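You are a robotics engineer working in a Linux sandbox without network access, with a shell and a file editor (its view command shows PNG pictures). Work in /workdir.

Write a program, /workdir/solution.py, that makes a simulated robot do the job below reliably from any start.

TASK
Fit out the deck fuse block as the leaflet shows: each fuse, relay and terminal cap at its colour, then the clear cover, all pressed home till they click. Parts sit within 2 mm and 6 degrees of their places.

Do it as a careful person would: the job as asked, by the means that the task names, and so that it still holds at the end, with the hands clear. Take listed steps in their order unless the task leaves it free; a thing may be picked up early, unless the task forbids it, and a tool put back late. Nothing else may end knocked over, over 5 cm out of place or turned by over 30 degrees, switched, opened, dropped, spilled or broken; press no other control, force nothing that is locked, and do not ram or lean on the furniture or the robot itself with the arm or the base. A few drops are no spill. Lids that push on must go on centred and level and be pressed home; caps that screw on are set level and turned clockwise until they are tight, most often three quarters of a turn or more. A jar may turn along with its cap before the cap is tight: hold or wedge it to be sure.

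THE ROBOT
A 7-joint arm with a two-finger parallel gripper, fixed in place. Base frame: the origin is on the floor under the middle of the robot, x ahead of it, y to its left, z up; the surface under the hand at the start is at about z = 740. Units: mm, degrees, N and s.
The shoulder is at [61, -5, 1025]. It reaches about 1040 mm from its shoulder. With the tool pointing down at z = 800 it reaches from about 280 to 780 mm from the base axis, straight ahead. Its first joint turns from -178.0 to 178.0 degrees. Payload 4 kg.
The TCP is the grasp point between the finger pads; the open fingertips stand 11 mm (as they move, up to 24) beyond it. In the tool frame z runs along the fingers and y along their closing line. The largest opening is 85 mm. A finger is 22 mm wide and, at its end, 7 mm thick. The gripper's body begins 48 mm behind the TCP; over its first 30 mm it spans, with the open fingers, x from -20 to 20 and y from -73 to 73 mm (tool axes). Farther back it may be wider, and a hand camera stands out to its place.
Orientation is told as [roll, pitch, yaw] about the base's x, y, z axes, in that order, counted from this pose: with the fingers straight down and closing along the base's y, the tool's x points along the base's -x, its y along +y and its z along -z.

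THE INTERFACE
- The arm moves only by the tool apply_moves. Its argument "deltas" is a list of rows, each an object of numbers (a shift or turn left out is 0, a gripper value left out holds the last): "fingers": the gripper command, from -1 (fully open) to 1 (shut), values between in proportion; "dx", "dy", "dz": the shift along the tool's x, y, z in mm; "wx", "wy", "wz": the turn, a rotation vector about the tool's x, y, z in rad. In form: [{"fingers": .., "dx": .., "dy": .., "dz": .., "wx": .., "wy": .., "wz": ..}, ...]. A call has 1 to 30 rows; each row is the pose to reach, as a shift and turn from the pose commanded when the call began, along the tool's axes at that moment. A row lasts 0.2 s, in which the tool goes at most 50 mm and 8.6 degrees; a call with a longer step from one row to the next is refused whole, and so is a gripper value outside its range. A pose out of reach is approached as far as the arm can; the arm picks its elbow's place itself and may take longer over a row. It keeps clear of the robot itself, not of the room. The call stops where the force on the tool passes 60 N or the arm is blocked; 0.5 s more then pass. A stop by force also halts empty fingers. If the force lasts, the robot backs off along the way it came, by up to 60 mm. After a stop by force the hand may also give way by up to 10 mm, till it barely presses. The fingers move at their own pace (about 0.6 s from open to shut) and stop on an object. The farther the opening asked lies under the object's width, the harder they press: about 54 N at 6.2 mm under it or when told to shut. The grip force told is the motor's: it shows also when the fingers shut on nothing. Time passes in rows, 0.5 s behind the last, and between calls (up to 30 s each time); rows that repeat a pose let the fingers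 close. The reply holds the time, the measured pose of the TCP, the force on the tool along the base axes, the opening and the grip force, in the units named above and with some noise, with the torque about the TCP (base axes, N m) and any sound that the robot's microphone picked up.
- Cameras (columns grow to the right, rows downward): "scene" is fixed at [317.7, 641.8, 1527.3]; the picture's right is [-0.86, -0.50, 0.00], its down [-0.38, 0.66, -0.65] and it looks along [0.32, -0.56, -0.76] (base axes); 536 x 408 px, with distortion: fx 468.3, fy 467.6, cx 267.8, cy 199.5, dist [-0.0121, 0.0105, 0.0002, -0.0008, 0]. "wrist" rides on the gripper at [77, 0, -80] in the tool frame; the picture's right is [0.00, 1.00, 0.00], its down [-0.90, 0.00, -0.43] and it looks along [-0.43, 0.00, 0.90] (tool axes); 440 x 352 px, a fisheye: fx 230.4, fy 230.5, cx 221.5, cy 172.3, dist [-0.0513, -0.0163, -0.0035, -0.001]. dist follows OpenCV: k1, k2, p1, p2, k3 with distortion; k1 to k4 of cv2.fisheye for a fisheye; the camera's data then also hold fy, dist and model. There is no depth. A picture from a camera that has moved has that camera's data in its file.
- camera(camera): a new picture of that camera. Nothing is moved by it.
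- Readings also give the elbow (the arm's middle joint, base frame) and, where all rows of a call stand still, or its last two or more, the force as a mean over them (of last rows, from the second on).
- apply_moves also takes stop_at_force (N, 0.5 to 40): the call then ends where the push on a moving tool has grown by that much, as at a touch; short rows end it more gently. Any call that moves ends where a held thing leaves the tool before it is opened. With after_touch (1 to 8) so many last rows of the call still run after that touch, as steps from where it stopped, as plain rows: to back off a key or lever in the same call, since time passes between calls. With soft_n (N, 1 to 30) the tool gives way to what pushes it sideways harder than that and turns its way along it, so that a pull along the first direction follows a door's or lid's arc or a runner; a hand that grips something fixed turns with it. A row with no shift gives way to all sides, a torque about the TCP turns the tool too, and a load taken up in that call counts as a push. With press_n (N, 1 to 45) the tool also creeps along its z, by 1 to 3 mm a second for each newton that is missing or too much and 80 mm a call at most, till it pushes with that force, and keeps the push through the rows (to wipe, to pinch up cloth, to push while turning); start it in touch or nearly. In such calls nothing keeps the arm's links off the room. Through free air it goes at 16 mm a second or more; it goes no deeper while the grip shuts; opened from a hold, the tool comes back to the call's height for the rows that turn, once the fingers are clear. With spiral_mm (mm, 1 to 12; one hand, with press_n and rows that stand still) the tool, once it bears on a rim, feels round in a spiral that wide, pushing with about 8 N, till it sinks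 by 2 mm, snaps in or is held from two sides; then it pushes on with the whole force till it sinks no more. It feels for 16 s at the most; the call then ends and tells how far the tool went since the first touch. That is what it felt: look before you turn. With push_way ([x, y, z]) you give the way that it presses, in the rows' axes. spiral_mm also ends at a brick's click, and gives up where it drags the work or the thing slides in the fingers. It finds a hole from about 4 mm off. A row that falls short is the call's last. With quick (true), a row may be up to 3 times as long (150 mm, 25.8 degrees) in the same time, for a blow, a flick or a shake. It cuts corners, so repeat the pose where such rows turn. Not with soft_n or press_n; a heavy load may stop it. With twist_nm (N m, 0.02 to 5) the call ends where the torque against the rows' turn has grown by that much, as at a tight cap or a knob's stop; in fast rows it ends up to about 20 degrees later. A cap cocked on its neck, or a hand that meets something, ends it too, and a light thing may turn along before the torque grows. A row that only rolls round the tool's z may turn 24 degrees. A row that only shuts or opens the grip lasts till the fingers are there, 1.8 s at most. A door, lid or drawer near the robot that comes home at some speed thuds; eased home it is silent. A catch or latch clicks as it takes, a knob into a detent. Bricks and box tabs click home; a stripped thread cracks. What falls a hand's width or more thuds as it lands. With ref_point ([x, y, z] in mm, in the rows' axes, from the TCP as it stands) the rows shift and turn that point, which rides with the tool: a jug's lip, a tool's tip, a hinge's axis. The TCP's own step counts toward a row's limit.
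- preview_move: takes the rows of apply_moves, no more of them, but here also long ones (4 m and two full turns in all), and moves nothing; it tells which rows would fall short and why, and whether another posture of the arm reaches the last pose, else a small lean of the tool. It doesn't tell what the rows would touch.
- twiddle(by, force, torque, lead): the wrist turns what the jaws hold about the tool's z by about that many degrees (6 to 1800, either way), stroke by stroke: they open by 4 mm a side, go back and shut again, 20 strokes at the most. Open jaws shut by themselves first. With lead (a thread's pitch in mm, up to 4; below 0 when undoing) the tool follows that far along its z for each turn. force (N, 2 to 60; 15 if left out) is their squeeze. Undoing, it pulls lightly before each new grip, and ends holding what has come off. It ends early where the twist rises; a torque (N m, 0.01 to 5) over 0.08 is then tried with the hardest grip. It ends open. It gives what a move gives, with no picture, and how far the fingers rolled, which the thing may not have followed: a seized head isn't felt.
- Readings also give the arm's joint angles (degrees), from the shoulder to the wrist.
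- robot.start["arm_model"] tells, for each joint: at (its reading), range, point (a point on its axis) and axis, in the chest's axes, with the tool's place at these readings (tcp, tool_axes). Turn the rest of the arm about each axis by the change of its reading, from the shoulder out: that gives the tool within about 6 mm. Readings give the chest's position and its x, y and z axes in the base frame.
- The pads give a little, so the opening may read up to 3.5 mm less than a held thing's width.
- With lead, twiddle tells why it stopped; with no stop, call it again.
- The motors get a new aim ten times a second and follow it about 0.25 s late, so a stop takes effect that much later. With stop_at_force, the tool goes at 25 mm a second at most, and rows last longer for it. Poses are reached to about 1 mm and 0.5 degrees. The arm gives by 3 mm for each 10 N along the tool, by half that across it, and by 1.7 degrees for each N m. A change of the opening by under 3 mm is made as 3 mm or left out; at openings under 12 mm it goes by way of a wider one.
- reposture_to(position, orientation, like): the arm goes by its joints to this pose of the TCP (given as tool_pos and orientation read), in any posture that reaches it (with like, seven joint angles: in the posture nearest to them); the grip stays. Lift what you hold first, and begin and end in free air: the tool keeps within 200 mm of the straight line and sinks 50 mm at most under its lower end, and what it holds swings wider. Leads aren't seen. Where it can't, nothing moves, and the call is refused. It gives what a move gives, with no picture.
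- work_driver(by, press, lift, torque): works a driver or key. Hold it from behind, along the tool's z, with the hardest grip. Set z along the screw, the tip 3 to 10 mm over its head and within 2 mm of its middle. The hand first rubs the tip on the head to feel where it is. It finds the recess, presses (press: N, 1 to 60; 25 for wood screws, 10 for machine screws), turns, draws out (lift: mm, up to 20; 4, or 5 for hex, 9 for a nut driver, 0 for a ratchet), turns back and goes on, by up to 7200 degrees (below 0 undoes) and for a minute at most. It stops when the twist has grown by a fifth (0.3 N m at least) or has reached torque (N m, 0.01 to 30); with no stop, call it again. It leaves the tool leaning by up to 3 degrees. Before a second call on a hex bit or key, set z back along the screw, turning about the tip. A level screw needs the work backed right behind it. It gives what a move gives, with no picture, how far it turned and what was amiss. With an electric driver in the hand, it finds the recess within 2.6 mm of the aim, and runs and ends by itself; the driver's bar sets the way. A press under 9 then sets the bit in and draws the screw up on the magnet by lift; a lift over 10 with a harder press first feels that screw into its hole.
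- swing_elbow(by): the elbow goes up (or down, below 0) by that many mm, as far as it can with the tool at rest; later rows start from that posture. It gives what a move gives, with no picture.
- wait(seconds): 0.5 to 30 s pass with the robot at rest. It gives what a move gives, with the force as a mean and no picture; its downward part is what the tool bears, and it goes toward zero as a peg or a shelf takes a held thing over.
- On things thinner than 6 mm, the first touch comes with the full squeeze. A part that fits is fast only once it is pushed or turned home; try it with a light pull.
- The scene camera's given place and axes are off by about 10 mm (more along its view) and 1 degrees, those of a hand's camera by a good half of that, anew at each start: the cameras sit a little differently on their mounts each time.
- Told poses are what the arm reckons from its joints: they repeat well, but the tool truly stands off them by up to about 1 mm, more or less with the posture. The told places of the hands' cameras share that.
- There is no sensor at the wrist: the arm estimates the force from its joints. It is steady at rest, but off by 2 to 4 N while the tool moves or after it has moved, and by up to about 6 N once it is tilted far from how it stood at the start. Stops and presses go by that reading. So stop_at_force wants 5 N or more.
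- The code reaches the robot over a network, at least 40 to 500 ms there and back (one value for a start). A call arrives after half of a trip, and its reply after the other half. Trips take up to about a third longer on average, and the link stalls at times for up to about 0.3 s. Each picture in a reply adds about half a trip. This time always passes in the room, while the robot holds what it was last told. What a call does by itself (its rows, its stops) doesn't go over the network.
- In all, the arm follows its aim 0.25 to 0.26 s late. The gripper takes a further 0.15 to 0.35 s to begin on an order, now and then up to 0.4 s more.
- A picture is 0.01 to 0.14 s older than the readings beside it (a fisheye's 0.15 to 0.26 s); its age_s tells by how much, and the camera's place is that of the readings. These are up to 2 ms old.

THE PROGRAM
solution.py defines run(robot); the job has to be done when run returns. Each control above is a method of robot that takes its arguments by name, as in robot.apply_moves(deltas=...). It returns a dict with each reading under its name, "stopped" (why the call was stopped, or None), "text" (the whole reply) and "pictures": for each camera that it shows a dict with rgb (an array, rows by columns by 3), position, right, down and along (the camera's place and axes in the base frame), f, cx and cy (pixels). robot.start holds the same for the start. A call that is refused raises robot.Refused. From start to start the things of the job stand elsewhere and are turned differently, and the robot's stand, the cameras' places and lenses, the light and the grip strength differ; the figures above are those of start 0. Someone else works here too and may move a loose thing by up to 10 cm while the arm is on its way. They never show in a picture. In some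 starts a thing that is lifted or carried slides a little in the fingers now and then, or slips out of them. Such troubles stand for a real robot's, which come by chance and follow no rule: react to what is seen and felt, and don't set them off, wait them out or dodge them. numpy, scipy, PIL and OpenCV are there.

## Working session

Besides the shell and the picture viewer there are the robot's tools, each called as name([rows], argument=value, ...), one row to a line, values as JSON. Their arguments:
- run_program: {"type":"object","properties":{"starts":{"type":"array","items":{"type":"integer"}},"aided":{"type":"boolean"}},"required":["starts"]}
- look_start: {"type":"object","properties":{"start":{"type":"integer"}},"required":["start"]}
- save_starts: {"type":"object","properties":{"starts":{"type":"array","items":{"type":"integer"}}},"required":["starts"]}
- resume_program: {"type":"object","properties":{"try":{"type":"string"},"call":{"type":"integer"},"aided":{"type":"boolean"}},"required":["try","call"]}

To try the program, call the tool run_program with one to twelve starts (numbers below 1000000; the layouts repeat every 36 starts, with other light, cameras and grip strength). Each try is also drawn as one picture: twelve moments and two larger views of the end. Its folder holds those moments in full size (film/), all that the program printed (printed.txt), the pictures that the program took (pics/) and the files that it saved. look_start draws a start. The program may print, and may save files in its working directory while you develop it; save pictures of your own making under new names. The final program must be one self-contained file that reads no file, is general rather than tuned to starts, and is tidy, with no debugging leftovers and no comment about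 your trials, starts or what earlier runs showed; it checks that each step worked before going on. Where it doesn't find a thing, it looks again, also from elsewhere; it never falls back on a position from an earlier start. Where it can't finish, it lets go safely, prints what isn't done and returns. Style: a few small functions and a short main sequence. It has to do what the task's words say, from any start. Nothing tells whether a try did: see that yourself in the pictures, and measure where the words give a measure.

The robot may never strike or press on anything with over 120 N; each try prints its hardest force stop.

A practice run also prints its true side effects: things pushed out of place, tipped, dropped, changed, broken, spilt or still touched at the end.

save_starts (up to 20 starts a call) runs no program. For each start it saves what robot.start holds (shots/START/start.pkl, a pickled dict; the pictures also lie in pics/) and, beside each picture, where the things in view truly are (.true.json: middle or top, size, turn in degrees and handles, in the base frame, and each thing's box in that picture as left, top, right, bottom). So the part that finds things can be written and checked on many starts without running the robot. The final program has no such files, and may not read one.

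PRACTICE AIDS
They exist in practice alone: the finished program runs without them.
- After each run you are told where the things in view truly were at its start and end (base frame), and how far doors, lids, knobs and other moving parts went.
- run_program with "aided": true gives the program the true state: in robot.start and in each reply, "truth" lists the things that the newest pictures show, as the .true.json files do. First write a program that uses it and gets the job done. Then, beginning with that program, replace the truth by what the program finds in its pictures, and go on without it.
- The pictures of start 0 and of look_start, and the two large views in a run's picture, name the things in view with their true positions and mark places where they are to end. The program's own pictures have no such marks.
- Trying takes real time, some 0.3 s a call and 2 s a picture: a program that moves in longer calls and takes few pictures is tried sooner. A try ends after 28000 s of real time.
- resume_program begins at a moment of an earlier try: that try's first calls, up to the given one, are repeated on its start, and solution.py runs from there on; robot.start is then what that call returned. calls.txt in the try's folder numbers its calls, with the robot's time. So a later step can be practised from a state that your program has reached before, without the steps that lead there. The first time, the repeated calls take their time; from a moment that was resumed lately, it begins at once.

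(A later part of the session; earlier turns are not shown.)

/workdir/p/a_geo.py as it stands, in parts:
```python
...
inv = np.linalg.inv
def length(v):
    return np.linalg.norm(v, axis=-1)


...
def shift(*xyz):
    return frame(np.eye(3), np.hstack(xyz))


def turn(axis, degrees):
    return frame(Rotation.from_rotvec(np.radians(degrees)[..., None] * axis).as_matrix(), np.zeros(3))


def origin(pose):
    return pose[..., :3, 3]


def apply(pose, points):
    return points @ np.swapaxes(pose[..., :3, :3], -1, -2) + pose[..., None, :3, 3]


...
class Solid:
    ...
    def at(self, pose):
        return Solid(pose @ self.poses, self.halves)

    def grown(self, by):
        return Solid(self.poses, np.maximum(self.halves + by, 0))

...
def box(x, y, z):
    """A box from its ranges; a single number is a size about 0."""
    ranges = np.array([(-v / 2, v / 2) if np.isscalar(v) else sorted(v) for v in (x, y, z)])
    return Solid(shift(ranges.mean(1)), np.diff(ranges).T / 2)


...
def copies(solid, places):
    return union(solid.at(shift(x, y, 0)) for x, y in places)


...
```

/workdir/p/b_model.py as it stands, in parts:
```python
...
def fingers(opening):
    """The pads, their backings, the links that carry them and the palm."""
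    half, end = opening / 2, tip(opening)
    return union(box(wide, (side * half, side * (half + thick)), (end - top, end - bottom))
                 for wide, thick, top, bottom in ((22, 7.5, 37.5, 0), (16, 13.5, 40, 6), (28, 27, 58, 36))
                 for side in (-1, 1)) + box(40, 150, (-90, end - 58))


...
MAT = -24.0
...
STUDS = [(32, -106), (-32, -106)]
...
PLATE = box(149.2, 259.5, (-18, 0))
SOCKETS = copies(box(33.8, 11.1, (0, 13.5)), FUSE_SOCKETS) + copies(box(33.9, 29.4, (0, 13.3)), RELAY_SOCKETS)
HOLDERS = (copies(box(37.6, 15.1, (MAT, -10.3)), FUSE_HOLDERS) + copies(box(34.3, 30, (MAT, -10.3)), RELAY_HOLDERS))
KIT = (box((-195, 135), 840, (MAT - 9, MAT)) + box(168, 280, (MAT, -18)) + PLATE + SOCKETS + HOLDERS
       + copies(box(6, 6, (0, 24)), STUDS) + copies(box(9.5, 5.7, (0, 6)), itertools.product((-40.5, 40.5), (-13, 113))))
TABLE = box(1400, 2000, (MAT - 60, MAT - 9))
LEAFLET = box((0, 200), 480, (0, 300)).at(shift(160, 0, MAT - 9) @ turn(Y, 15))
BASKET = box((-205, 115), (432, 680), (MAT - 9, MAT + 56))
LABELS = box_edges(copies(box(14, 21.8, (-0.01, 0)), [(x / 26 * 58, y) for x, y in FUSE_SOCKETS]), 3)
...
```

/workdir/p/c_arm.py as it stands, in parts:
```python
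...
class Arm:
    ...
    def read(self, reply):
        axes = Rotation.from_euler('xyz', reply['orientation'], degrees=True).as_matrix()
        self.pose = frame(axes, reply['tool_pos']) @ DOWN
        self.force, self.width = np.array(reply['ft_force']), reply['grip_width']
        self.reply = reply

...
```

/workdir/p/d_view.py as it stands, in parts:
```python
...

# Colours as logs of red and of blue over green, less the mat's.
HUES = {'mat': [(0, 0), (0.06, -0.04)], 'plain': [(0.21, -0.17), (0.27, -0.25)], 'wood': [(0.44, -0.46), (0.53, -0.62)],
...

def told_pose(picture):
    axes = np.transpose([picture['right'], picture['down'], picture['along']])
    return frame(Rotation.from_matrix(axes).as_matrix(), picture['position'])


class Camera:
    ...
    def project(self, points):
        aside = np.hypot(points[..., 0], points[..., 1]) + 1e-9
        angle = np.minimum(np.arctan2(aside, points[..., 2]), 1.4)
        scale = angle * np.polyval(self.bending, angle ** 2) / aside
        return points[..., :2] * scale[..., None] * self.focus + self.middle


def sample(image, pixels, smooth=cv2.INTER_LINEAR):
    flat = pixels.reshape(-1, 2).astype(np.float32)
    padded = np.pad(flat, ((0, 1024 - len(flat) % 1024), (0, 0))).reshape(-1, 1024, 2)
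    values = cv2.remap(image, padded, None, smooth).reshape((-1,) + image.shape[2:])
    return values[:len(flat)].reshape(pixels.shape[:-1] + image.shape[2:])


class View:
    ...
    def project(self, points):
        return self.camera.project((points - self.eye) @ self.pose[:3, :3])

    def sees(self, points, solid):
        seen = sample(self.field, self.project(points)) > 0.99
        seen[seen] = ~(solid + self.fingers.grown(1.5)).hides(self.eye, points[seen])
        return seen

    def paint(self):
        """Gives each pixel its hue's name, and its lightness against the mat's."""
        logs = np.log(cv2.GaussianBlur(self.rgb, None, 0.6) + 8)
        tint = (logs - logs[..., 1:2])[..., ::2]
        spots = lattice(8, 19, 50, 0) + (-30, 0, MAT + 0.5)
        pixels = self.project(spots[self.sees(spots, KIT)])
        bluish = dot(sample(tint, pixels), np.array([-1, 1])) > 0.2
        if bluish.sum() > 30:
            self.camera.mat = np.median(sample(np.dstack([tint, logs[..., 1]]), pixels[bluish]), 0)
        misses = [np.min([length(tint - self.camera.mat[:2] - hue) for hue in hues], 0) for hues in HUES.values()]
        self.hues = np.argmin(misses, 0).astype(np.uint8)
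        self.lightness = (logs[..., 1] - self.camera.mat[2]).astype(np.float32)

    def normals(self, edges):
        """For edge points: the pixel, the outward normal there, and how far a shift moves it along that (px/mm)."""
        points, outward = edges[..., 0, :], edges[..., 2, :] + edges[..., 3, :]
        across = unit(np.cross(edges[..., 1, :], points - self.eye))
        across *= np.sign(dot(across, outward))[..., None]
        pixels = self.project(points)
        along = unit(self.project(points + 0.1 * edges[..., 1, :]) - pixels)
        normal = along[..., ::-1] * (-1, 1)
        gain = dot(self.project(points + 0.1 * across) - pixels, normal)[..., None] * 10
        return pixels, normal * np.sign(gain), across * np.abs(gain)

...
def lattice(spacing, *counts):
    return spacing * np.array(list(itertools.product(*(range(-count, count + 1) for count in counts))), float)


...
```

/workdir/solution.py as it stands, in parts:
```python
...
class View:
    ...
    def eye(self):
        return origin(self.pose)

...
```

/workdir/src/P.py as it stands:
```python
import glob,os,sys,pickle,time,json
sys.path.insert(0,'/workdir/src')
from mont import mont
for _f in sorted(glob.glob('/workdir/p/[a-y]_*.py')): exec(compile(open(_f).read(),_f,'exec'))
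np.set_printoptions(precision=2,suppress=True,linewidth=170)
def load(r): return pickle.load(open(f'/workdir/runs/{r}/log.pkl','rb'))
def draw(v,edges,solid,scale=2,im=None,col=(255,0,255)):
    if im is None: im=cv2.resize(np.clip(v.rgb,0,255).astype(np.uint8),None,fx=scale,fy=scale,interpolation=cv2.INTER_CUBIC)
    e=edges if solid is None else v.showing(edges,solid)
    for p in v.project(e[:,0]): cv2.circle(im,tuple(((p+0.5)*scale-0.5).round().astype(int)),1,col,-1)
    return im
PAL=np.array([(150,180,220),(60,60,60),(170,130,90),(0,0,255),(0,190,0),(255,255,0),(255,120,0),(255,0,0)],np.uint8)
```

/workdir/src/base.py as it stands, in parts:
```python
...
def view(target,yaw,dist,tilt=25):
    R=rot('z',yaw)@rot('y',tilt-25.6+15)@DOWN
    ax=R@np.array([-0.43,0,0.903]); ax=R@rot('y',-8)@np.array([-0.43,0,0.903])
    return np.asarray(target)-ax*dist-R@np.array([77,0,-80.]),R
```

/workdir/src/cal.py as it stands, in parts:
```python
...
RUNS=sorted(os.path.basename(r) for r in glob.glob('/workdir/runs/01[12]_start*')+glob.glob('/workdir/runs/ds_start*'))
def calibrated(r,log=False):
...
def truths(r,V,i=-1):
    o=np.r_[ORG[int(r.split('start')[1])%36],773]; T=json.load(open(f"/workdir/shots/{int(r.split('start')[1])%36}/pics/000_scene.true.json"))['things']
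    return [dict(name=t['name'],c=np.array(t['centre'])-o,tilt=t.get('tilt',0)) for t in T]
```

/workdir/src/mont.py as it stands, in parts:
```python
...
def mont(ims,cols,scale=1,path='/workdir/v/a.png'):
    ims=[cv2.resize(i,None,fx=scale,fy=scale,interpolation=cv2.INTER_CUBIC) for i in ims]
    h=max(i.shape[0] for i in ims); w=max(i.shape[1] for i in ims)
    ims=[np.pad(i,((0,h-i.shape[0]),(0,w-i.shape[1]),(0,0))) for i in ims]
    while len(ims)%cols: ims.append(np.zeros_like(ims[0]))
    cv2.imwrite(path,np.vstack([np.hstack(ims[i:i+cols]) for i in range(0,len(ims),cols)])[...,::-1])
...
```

```bash
cd /workdir/src; cat mont.py; cat > t13.py <<'E'
from cal import *
r='012_start9'
V=calibrated(r)
for i,v in enumerate(V): print(i,v.tag,v.eye.round(0))
print(V[-1].truth)
ims=[cv2.resize(v.rgb.astype(np.uint8),None,fx=1.5,fy=1.5) for v in V if v.tag[0]=='parts'][:9]
mont(ims,3)
print(truths(r,V))
E
python t13.py | cut -c1-1500
```

```text
import sys,pickle,cv2,numpy as np
def mont(ims,cols,scale=1,path='/workdir/v/a.png'):
    ims=[cv2.resize(i,None,fx=scale,fy=scale,interpolation=cv2.INTER_CUBIC) for i in ims]
    h=max(i.shape[0] for i in ims); w=max(i.shape[1] for i in ims)
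    ims=[np.pad(i,((0,h-i.shape[0]),(0,w-i.shape[1]),(0,0))) for i in ims]
    while len(ims)%cols: ims.append(np.zeros_like(ims[0]))
    cv2.imwrite(path,np.vstack([np.hstack(ims[i:i+cols]) for i in range(0,len(ims),cols)])[...,::-1])
if __name__=='__main__':
    L=pickle.load(open(sys.argv[1]+'/log.pkl','rb'))
    idx=eval(sys.argv[2]); mont([L[i]['pic']['rgb'] for i in idx],int(sys.argv[3]),float(sys.argv[4]))
0 find [ -4.  12. 326.]
1 ('block', 0, 0, 180, 0, 260, 0, 0) [  2.   0. 237.]
2 ('block', 0, 0, 180, -25, 190, 12, 0) [-15.  -9. 167.]
3 ('block', 0, 40, 90, 25, 180, 0, 0) [ -2. -31. 140.]
4 ('block', 0, -50, 60, 15, 180, 0, 0) [-25. -86. 150.]
5 ('cover', 0, -270, 90, 0, 250, 0, 0) [  -2. -268.  228.]
6 ('cover', -120, -180, 180, 0, 230, 0, 0) [-118. -178.  207.]
7 ('cover', 0, -270, 180, -10, 250, 0, 0) [ -39. -269.  223.]
8 ('cover', 0, -270, 270, 25, 230, 0, 0) [   4. -170.  185.]
9 ('cover', -120, -180, 270, 25, 200, 0, 0) [-117.  -92.  158.]
10 ('block', 0, -40, 270, 25, 180, 0, 0) [  4.  39. 141.]
11 ('block', 0, 60, 300, 15, 180, 0, 0) [-19. 105. 152.]
12 ('parts', -95, 210, 270, 30, 175, 0, 0) [-92. 298. 130.]
13 ('parts', 60, 215, 270, 30, 175, 0, 0) [ 64. 303. 129.]
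14 ('parts', 60, 355, 270, 30, 175, 0, 0) [ 64. 443. 129.]
15 ('parts', -95, 365, 270, 30, 175, 0, 0) [-92. 453. 129.]
16 ('parts', -95, 365, 180, -15, 175, 1, 0) [-144.  364.  177.]
17 ('parts', 60, 355, 180, -15, 175, 0, 0) [ 19. 354. 146.]
18 ('parts', 60, 215, 180, -15, 175, 6, 0) [ 47. 221. 152.]
19 ('parts', -95, 210, 180, -15, 175, 7, 0) [-111.  218.  182.]
20 ('parts', -95, 210, 90, 30, 175, 0, 0) [-97. 127. 128.]
21 ('parts', 60, 215, 90, 30, 175, 0, 0) [ 58. 131. 128.]
22 ('parts', 60, 355, 90, 30, 175, 0, 0) [ 58. 272. 128.]
23 ('parts', -95, 365, 90, 30, 175, 0, 0) [-97. 281. 129.]
24 ('parts', -30, 290, 180, 0, 290, 0, 0) [-27. 289. 268.]
[{'name': 'blue maxi fuse', 'centre': [467.0, 82.0, 753.0], 'size': [9.0, 29.0, 34.0], 'yaw': -108.0, 'tilt': 90, 'foot_top_z': [749.0, 758.0]}, {'name': 'blue maxi fuse', 'centre': [580.0, 86.0, 767.0], 'size': [9.0, 29.0, 34.0], 'yaw': -90.0, 'tilt': 0, 'foot_top_z': [750.0, 784.0]}, {'name': 'yellow maxi fuse', 'centre': [537.0, 261.0, 753.0], 'size': [9.0, 29.0, 34.0], 'yaw': -144.0, 'tilt': 90, 'foot_top_z': [749.0, 758.0]}, {'name': 'yellow maxi fuse', 'centre': [580.0, 230.0, 767.0], 'size': [9.0, 29.0, 34.0], 'yaw': -90.0, 'tilt': 0, 'foot_top_z': [750.0, 784.0]}, {'name': 'orange maxi fuse', 'centre': [510.0, 158.0, 767.0], 'size': [9.0, 29.0, 34.0], 'yaw': -90.0, 'tilt': 0, 'foot_top_z': [750.0, 784.0]}, {'name': 'orange maxi fuse', 'centre': [580.0, 158.0, 767.0], 'size': [9.0, 29.0, 34.0], 'yaw': -90.0, 'tilt': 0, 'foot_top_z': [750.0, 784.0]}, {'name': 'green maxi fuse', 'centre': [545.0, 185.0, 761.0], 'size': [9.0, 29.0, 34.0], 'yaw': 124.0, 'tilt': 82, 'foot_top_z': [747.0, 775.0]}, {'name': 'green maxi fuse', 'centre': [588.0, 272.0, 753.0], 'size': [9.0, 29.0, 34.0], 'yaw': 19.0, 'tilt': 90, 'foot_top_z':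 [749.0, 758.0]}, {'name': 'red maxi fuse', 'centre': [510.0, 122.0, 767.0], 'size': [9.0, 29.0, 34.0], 'yaw': -90.0, 'tilt': 0, 'foot_top_z': [750.0, 784.0]}, {'name': 'red maxi fuse', 'centre': [580.0, 122.0, 767.0], 'size': [9.0, 29.0, 34.0], 'yaw': -90.0, 'tilt': 0, 'foot_top_z': [750.0, 784.0]}, {'name': 'black plug-in relay', 'centre': [640.0, 299.0, 7
[{'name': 'blue maxi fuse', 'c': array([-158.,  187.,  -20.]), 'tilt': 90}, {'name': 'blue maxi fuse', 'c': array([-45., 191.,  -6.]), 'tilt': 0}, {'name': 'yellow maxi fuse', 'c': array([-88., 366., -20.]), 'tilt': 90}, {'name': 'yellow maxi fuse', 'c': array([-45., 335.,  -6.]), 'tilt': 0}, {'name': 'orange maxi fuse', 'c': array([-115.,  263.,   -6.]), 'tilt': 0}, {'name': 'orange maxi fuse', 'c': array([-45., 263.,  -6.]), 'tilt': 0}, {'name': 'green maxi fuse', 'c': array([-80., 290., -12.]), 'tilt': 82}, {'name': 'green maxi fuse', 'c': array([-37., 377., -20.]), 'tilt': 90}, {'name': 'red maxi fuse', 'c': array([-115.,  227.,   -6.]), 'tilt': 0}, {'name': 'red maxi fuse', 'c': array([-45., 227.,  -6.]), 'tilt': 0}, {'name': 'black plug-in relay', 'c': array([ 15., 404., -10.]), 'tilt': 90}, {'name': 'grey plug-in relay', 'c': array([ 45., 258.,  -4.]), 'tilt': 0}, {'name': 'black plug-in relay', 'c': array([ 23., 187.,  -3.]), 'tilt': 0}, {'name': 'red terminal cap', 'c': array([ -84., -182.,  -12.]), 'tilt': 0}, {'name': 'black terminal cap', 'c': array([ -72., -286.,  -12.]), 'tilt': 0}, {'name': 'clear fuse cover', 'c': array([  60., -290.,    7.]), 'tilt': 0}]
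```

View /workdir/v/a.png

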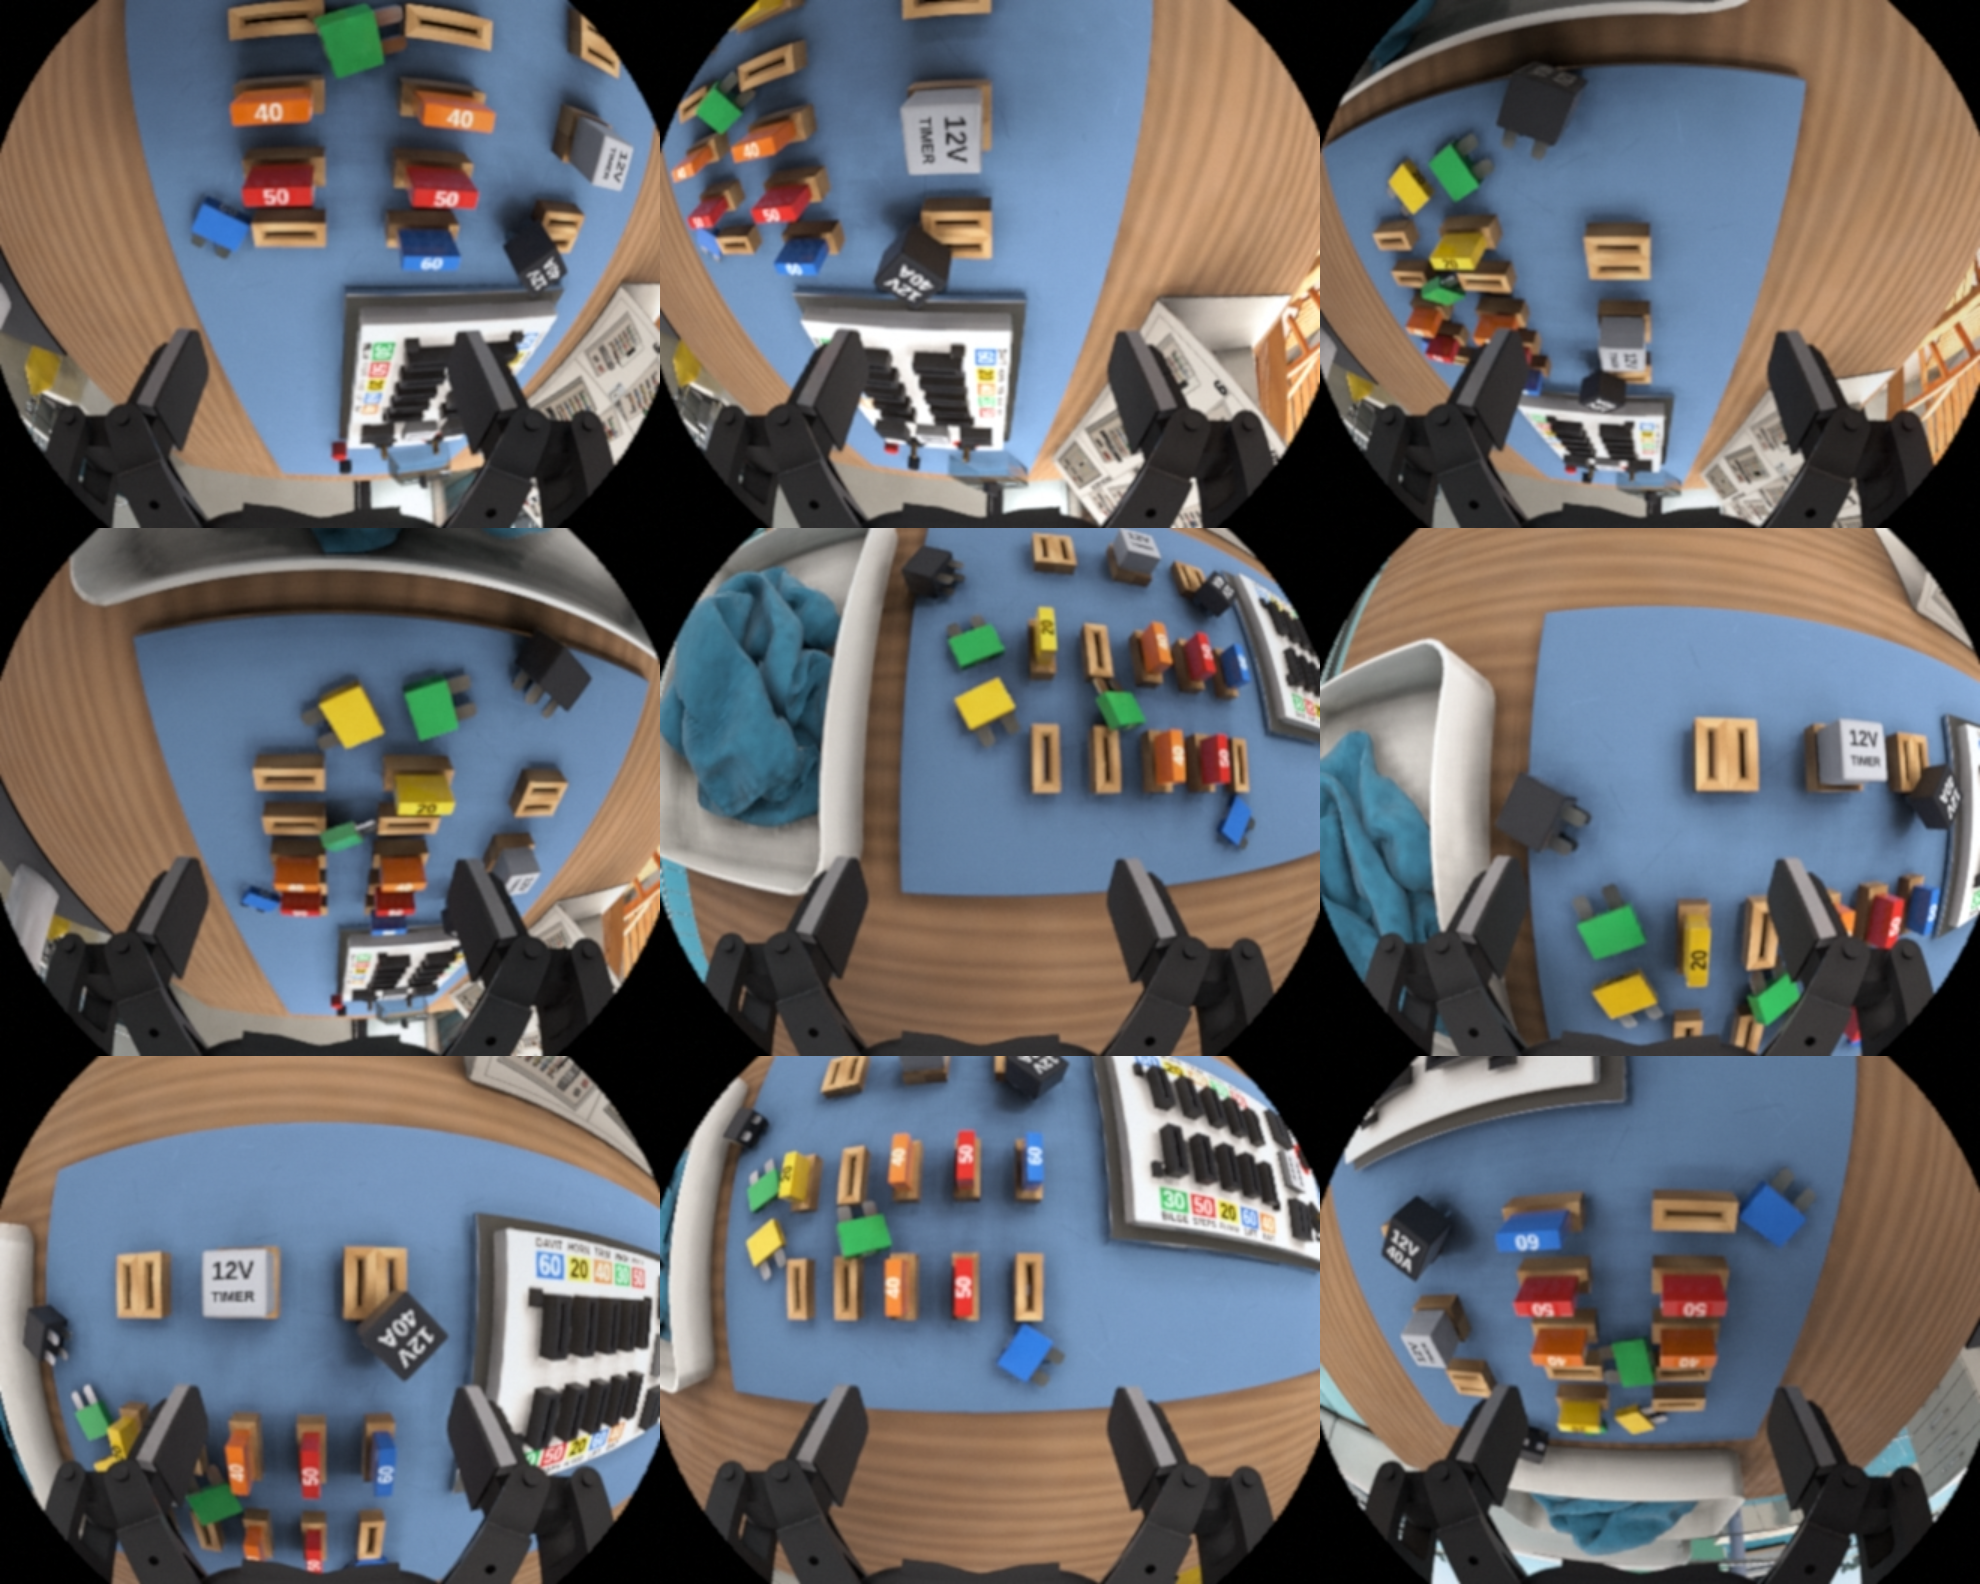

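```bash
cd /workdir
python - <<'E'
import re
s=open('p/b_model.py').read()
s=s.replace("LEAFLET = box((0, 200), 480, (0, 300)).at(shift(160, 0, MAT - 9) @ turn(Y, 15))","LEAFLET = box((0, 200), 660, (0, 300)).at(shift(158, 0, MAT - 9) @ turn(Y, 15))")
s=s.replace("BASKET = box((-205, 115), (432, 680), (MAT - 9, MAT + 56))","BASKET = box((-195, 105), (442, 680), (MAT - 9, MAT + 54))")
open('p/b_model.py','w').write(s)
E
cd src; cat > t14.py <<'E'
from cal import *
ims=[]
for r in RUNS:
    V=calibrated(r); v=V[-3]; ims.append(v.rgb.astype(np.uint8))
ims.append(V[1].rgb.astype(np.uint8))
mont(ims,5,0.9)
E
python t14.py
```

```text
(no output)
```

View /workdir/v/a.png

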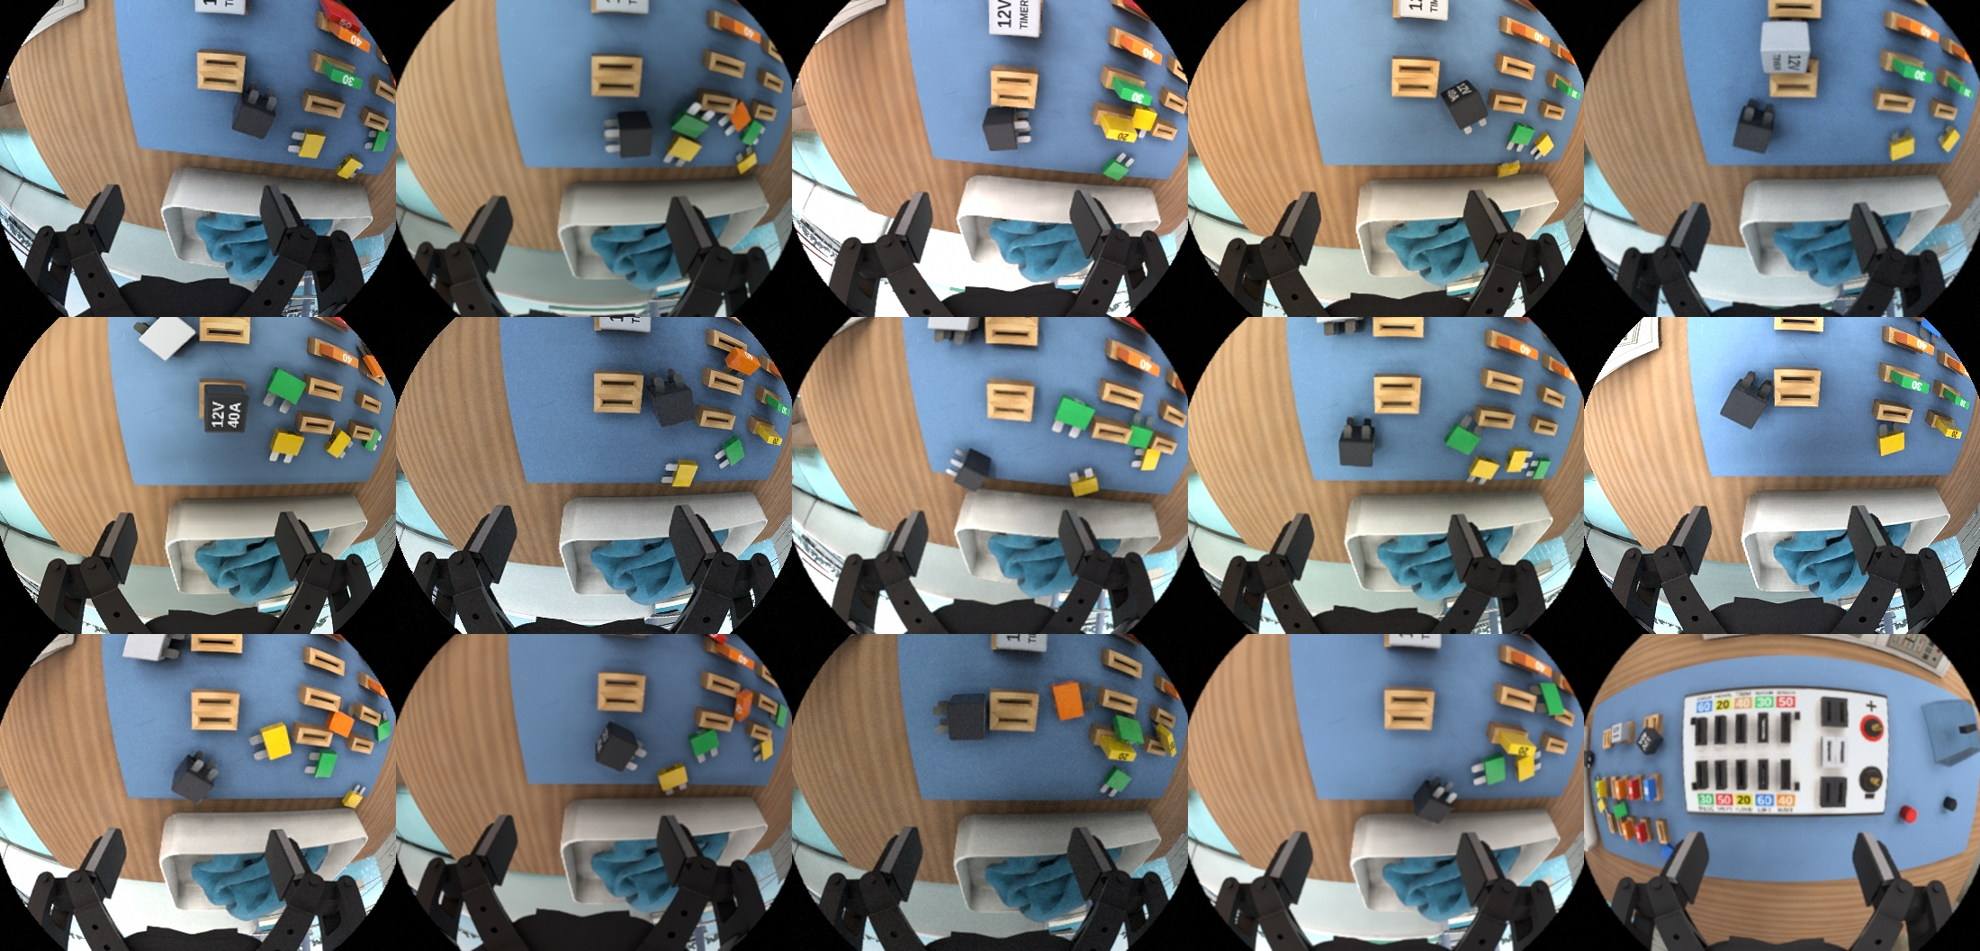

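```bash
cd /workdir; python - <<'E'
s=open('p/d_view.py').read()
a=s.index("# Colours as logs"); b=s.index("def told_pose")
s=s[:a].rstrip()+"\n\n"+'''# Tints are logs of red and of blue over green, less the mat's.
TINTS = {MAT_BLUE: [(0, 0), (0.06, -0.04)], LIGHT: [(0.21, -0.17), (0.27, -0.25)], WOOD: [(0.44, -0.46), (0.53, -0.62)],
         BLUE: [(-0.35, 0.3), (0, 0.26)], GREEN: [(-0.7, -0.75), (-0.25, -0.55)], YELLOW: [(0.35, -1), (0.4, -1.6)],
         ORANGE: [(0.8, -0.7), (0.82, -1), (0.95, -1.5)], RED: [(0.85, -0.15), (1.2, -0.4), (1.5, -0.3)]}


'''+s[b:]
a=s.index("    def paint(self)"); b=s.index("    def normals(self")
s=s[:a]+'''    def tell_hues(self):
        """Gives each pixel its hue, judged against the mat's colour."""
        logs = np.log(cv2.GaussianBlur(self.rgb, None, 0.6) + 8)
        colour = np.dstack([(logs - logs[..., 1:2])[..., ::2], logs.mean(2)])
        spots = lattice(8, 19, 50, 0) + (-30, 0, MAT + 0.5)
        found = sample(colour, self.project(spots[self.sees(spots, KIT)]))
        bluish = found[found[:, 1] - found[:, 0] > 0.2]
        if len(bluish) > 30:
            self.camera.mat = np.median(bluish, 0)
        colour -= self.camera.mat
        misses = [np.min([length(colour[..., :2] - tint) for tint in tints], 0) for tints in TINTS.values()]
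        self.hues = np.array(list(TINTS))[np.argmin(misses, 0)]
        self.hues[(self.hues == LIGHT) & (colour[..., 2] < -0.5)] = DARK
        self.hues[(self.hues & (MAT_BLUE | WOOD) > 0) & (colour[..., 2] < -0.95)] |= DARK

    def cast(self, solid):
        """A window of the picture that holds the solid, and there the distance to it; endless beside it."""
        pixels = self.project(apply(solid.poses, lattice(1, 1, 1, 1) * solid.halves[:, None])).reshape(-1, 2)
        margin = 2 + 0.1 * np.ptp(pixels, axis=0)
        (left, top), (right, bottom) = np.maximum([pixels.min(0) - margin, pixels.max(0) + margin], 0).astype(int)
        window = np.s_[top:bottom, left:right]
        rays = self.camera.rays[window]
        depth = np.full(rays.shape[:2], np.inf)
        for pose, half in zip(inv(solid.poses) @ self.pose, solid.halves):
            way = np.tensordot(pose[:3, :3], rays, (1, 2)) + 1e-9
            middle, spread = -origin(pose)[:, None, None] / way, half[:, None, None] / np.abs(way)
            enter, leave = (middle - spread).max(0), (middle + spread).min(0)
            depth = np.where((0 < enter) & (enter < leave), np.minimum(enter, depth), depth)
        return window, depth

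'''+s[b:]
s=s.replace("    flat = pixels.reshape(-1, 2).astype(np.float32)\n","    flat = pixels.reshape(-1, 2).astype(np.float32)\n")
open('p/d_view.py','w').write(s)
s=open('p/b_model.py').read()
s+='''

MAT_BLUE, DARK, LIGHT, WOOD, BLUE, GREEN, YELLOW, ORANGE, RED = 2 ** np.arange(9)
METAL, ANY = DARK | LIGHT, 511
SCENERY = ([(box((-260, 200), 960, (MAT - 10, MAT - 9)), WOOD), (KIT[0], MAT_BLUE), (KIT[1], METAL), (PLATE, METAL),
            (box((50, 66), (-12, 112), 0.1), ANY), (box((-66, -50), (-12, 112), 0.1), ANY), (LEAFLET, ANY), (BASKET, ANY),
            (copies(box(34, 34, (0, 4.5)) + box(8, 8, (0, 25)), STUDS), ANY), (KIT[-4:], METAL)]
           + [(SOCKETS[i], METAL) for i in range(13)] + [(HOLDERS[i], WOOD) for i in range(13)])
'''
open('p/b_model.py','w').write(s)
E
cat > p/e_find.py <<'E'
# ---------------------------------------------------------------- finding the parts


class Backdrop:
    """What a view should show: for each pixel the distance and the hues that may be there."""

    def __init__(self, view, things, under=None):
        self.view = view
        self.depth = under.depth.copy() if under else np.where(view.camera.field, 600.0, 0)
        self.hues = under.hues.copy() if under else np.full(view.hues.shape, ANY)
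        for solid, hues in things:
            window, depth = view.cast(solid)
            self.hues[window][depth < self.depth[window]] = hues
            self.depth[window] = np.minimum(depth, self.depth[window])

    def evidence(self, hues, window=np.s_[:]):
        """How much each pixel speaks for a thing of these hues in front of the backdrop."""
        seen = self.view.hues[window]
        fits, expected = seen & hues > 0, seen & self.hues[window] > 0
        return np.float32(1.2 * fits - 1.2 * (fits & expected) - 0.2 * ~(fits & expected) - 0.8 * (expected & ~fits))
E
cat >> src/P.py <<'E'
def showh(h):
    im=np.zeros(h.shape+(3,),np.uint8)
    for b,c in zip((MAT_BLUE,WOOD,DARK,LIGHT,BLUE,GREEN,YELLOW,ORANGE,RED),((150,180,220),(170,130,90),(40,40,40),(230,230,230),(0,0,255),(0,190,0),(255,255,0),(255,120,0),(255,0,0))): im[h&b>0]=c
    im[h==(DARK|WOOD)]=(90,60,30); im[h==(DARK|MAT_BLUE)]=(50,70,110); im[h==ANY]=(128,0,128)
    return im
E
cd src; cat > t15.py <<'E'
from cal import *
ims=[]
for r,i in zip(RUNS[:6],(-3,-5,-7,-10,5,-12)):
    V=calibrated(r); V[1].tell_hues(); v=V[i]; t=time.time(); v.tell_hues(); t1=time.time()
    b=Backdrop(v,SCENERY+[(v.fingers.grown(2),ANY)]); print(t1-t,time.time()-t1)
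    m=showh(v.hues); m[v.hues&b.hues>0]=255
    m[(v.hues==LIGHT)&(v.hues&b.hues==0)]=(170,170,170)
    ims+=[v.rgb.astype(np.uint8),m]
mont(ims,4,1.1)
E
python t15.py
```

```text
0.07978200912475586 0.01585555076599121
0.07894754409790039 0.01722264289855957
0.08398747444152832 0.018925189971923828
0.09191441535949707 0.01674485206604004
0.08545207977294922 0.015730857849121094
0.09044480323791504 0.019268274307250977
```

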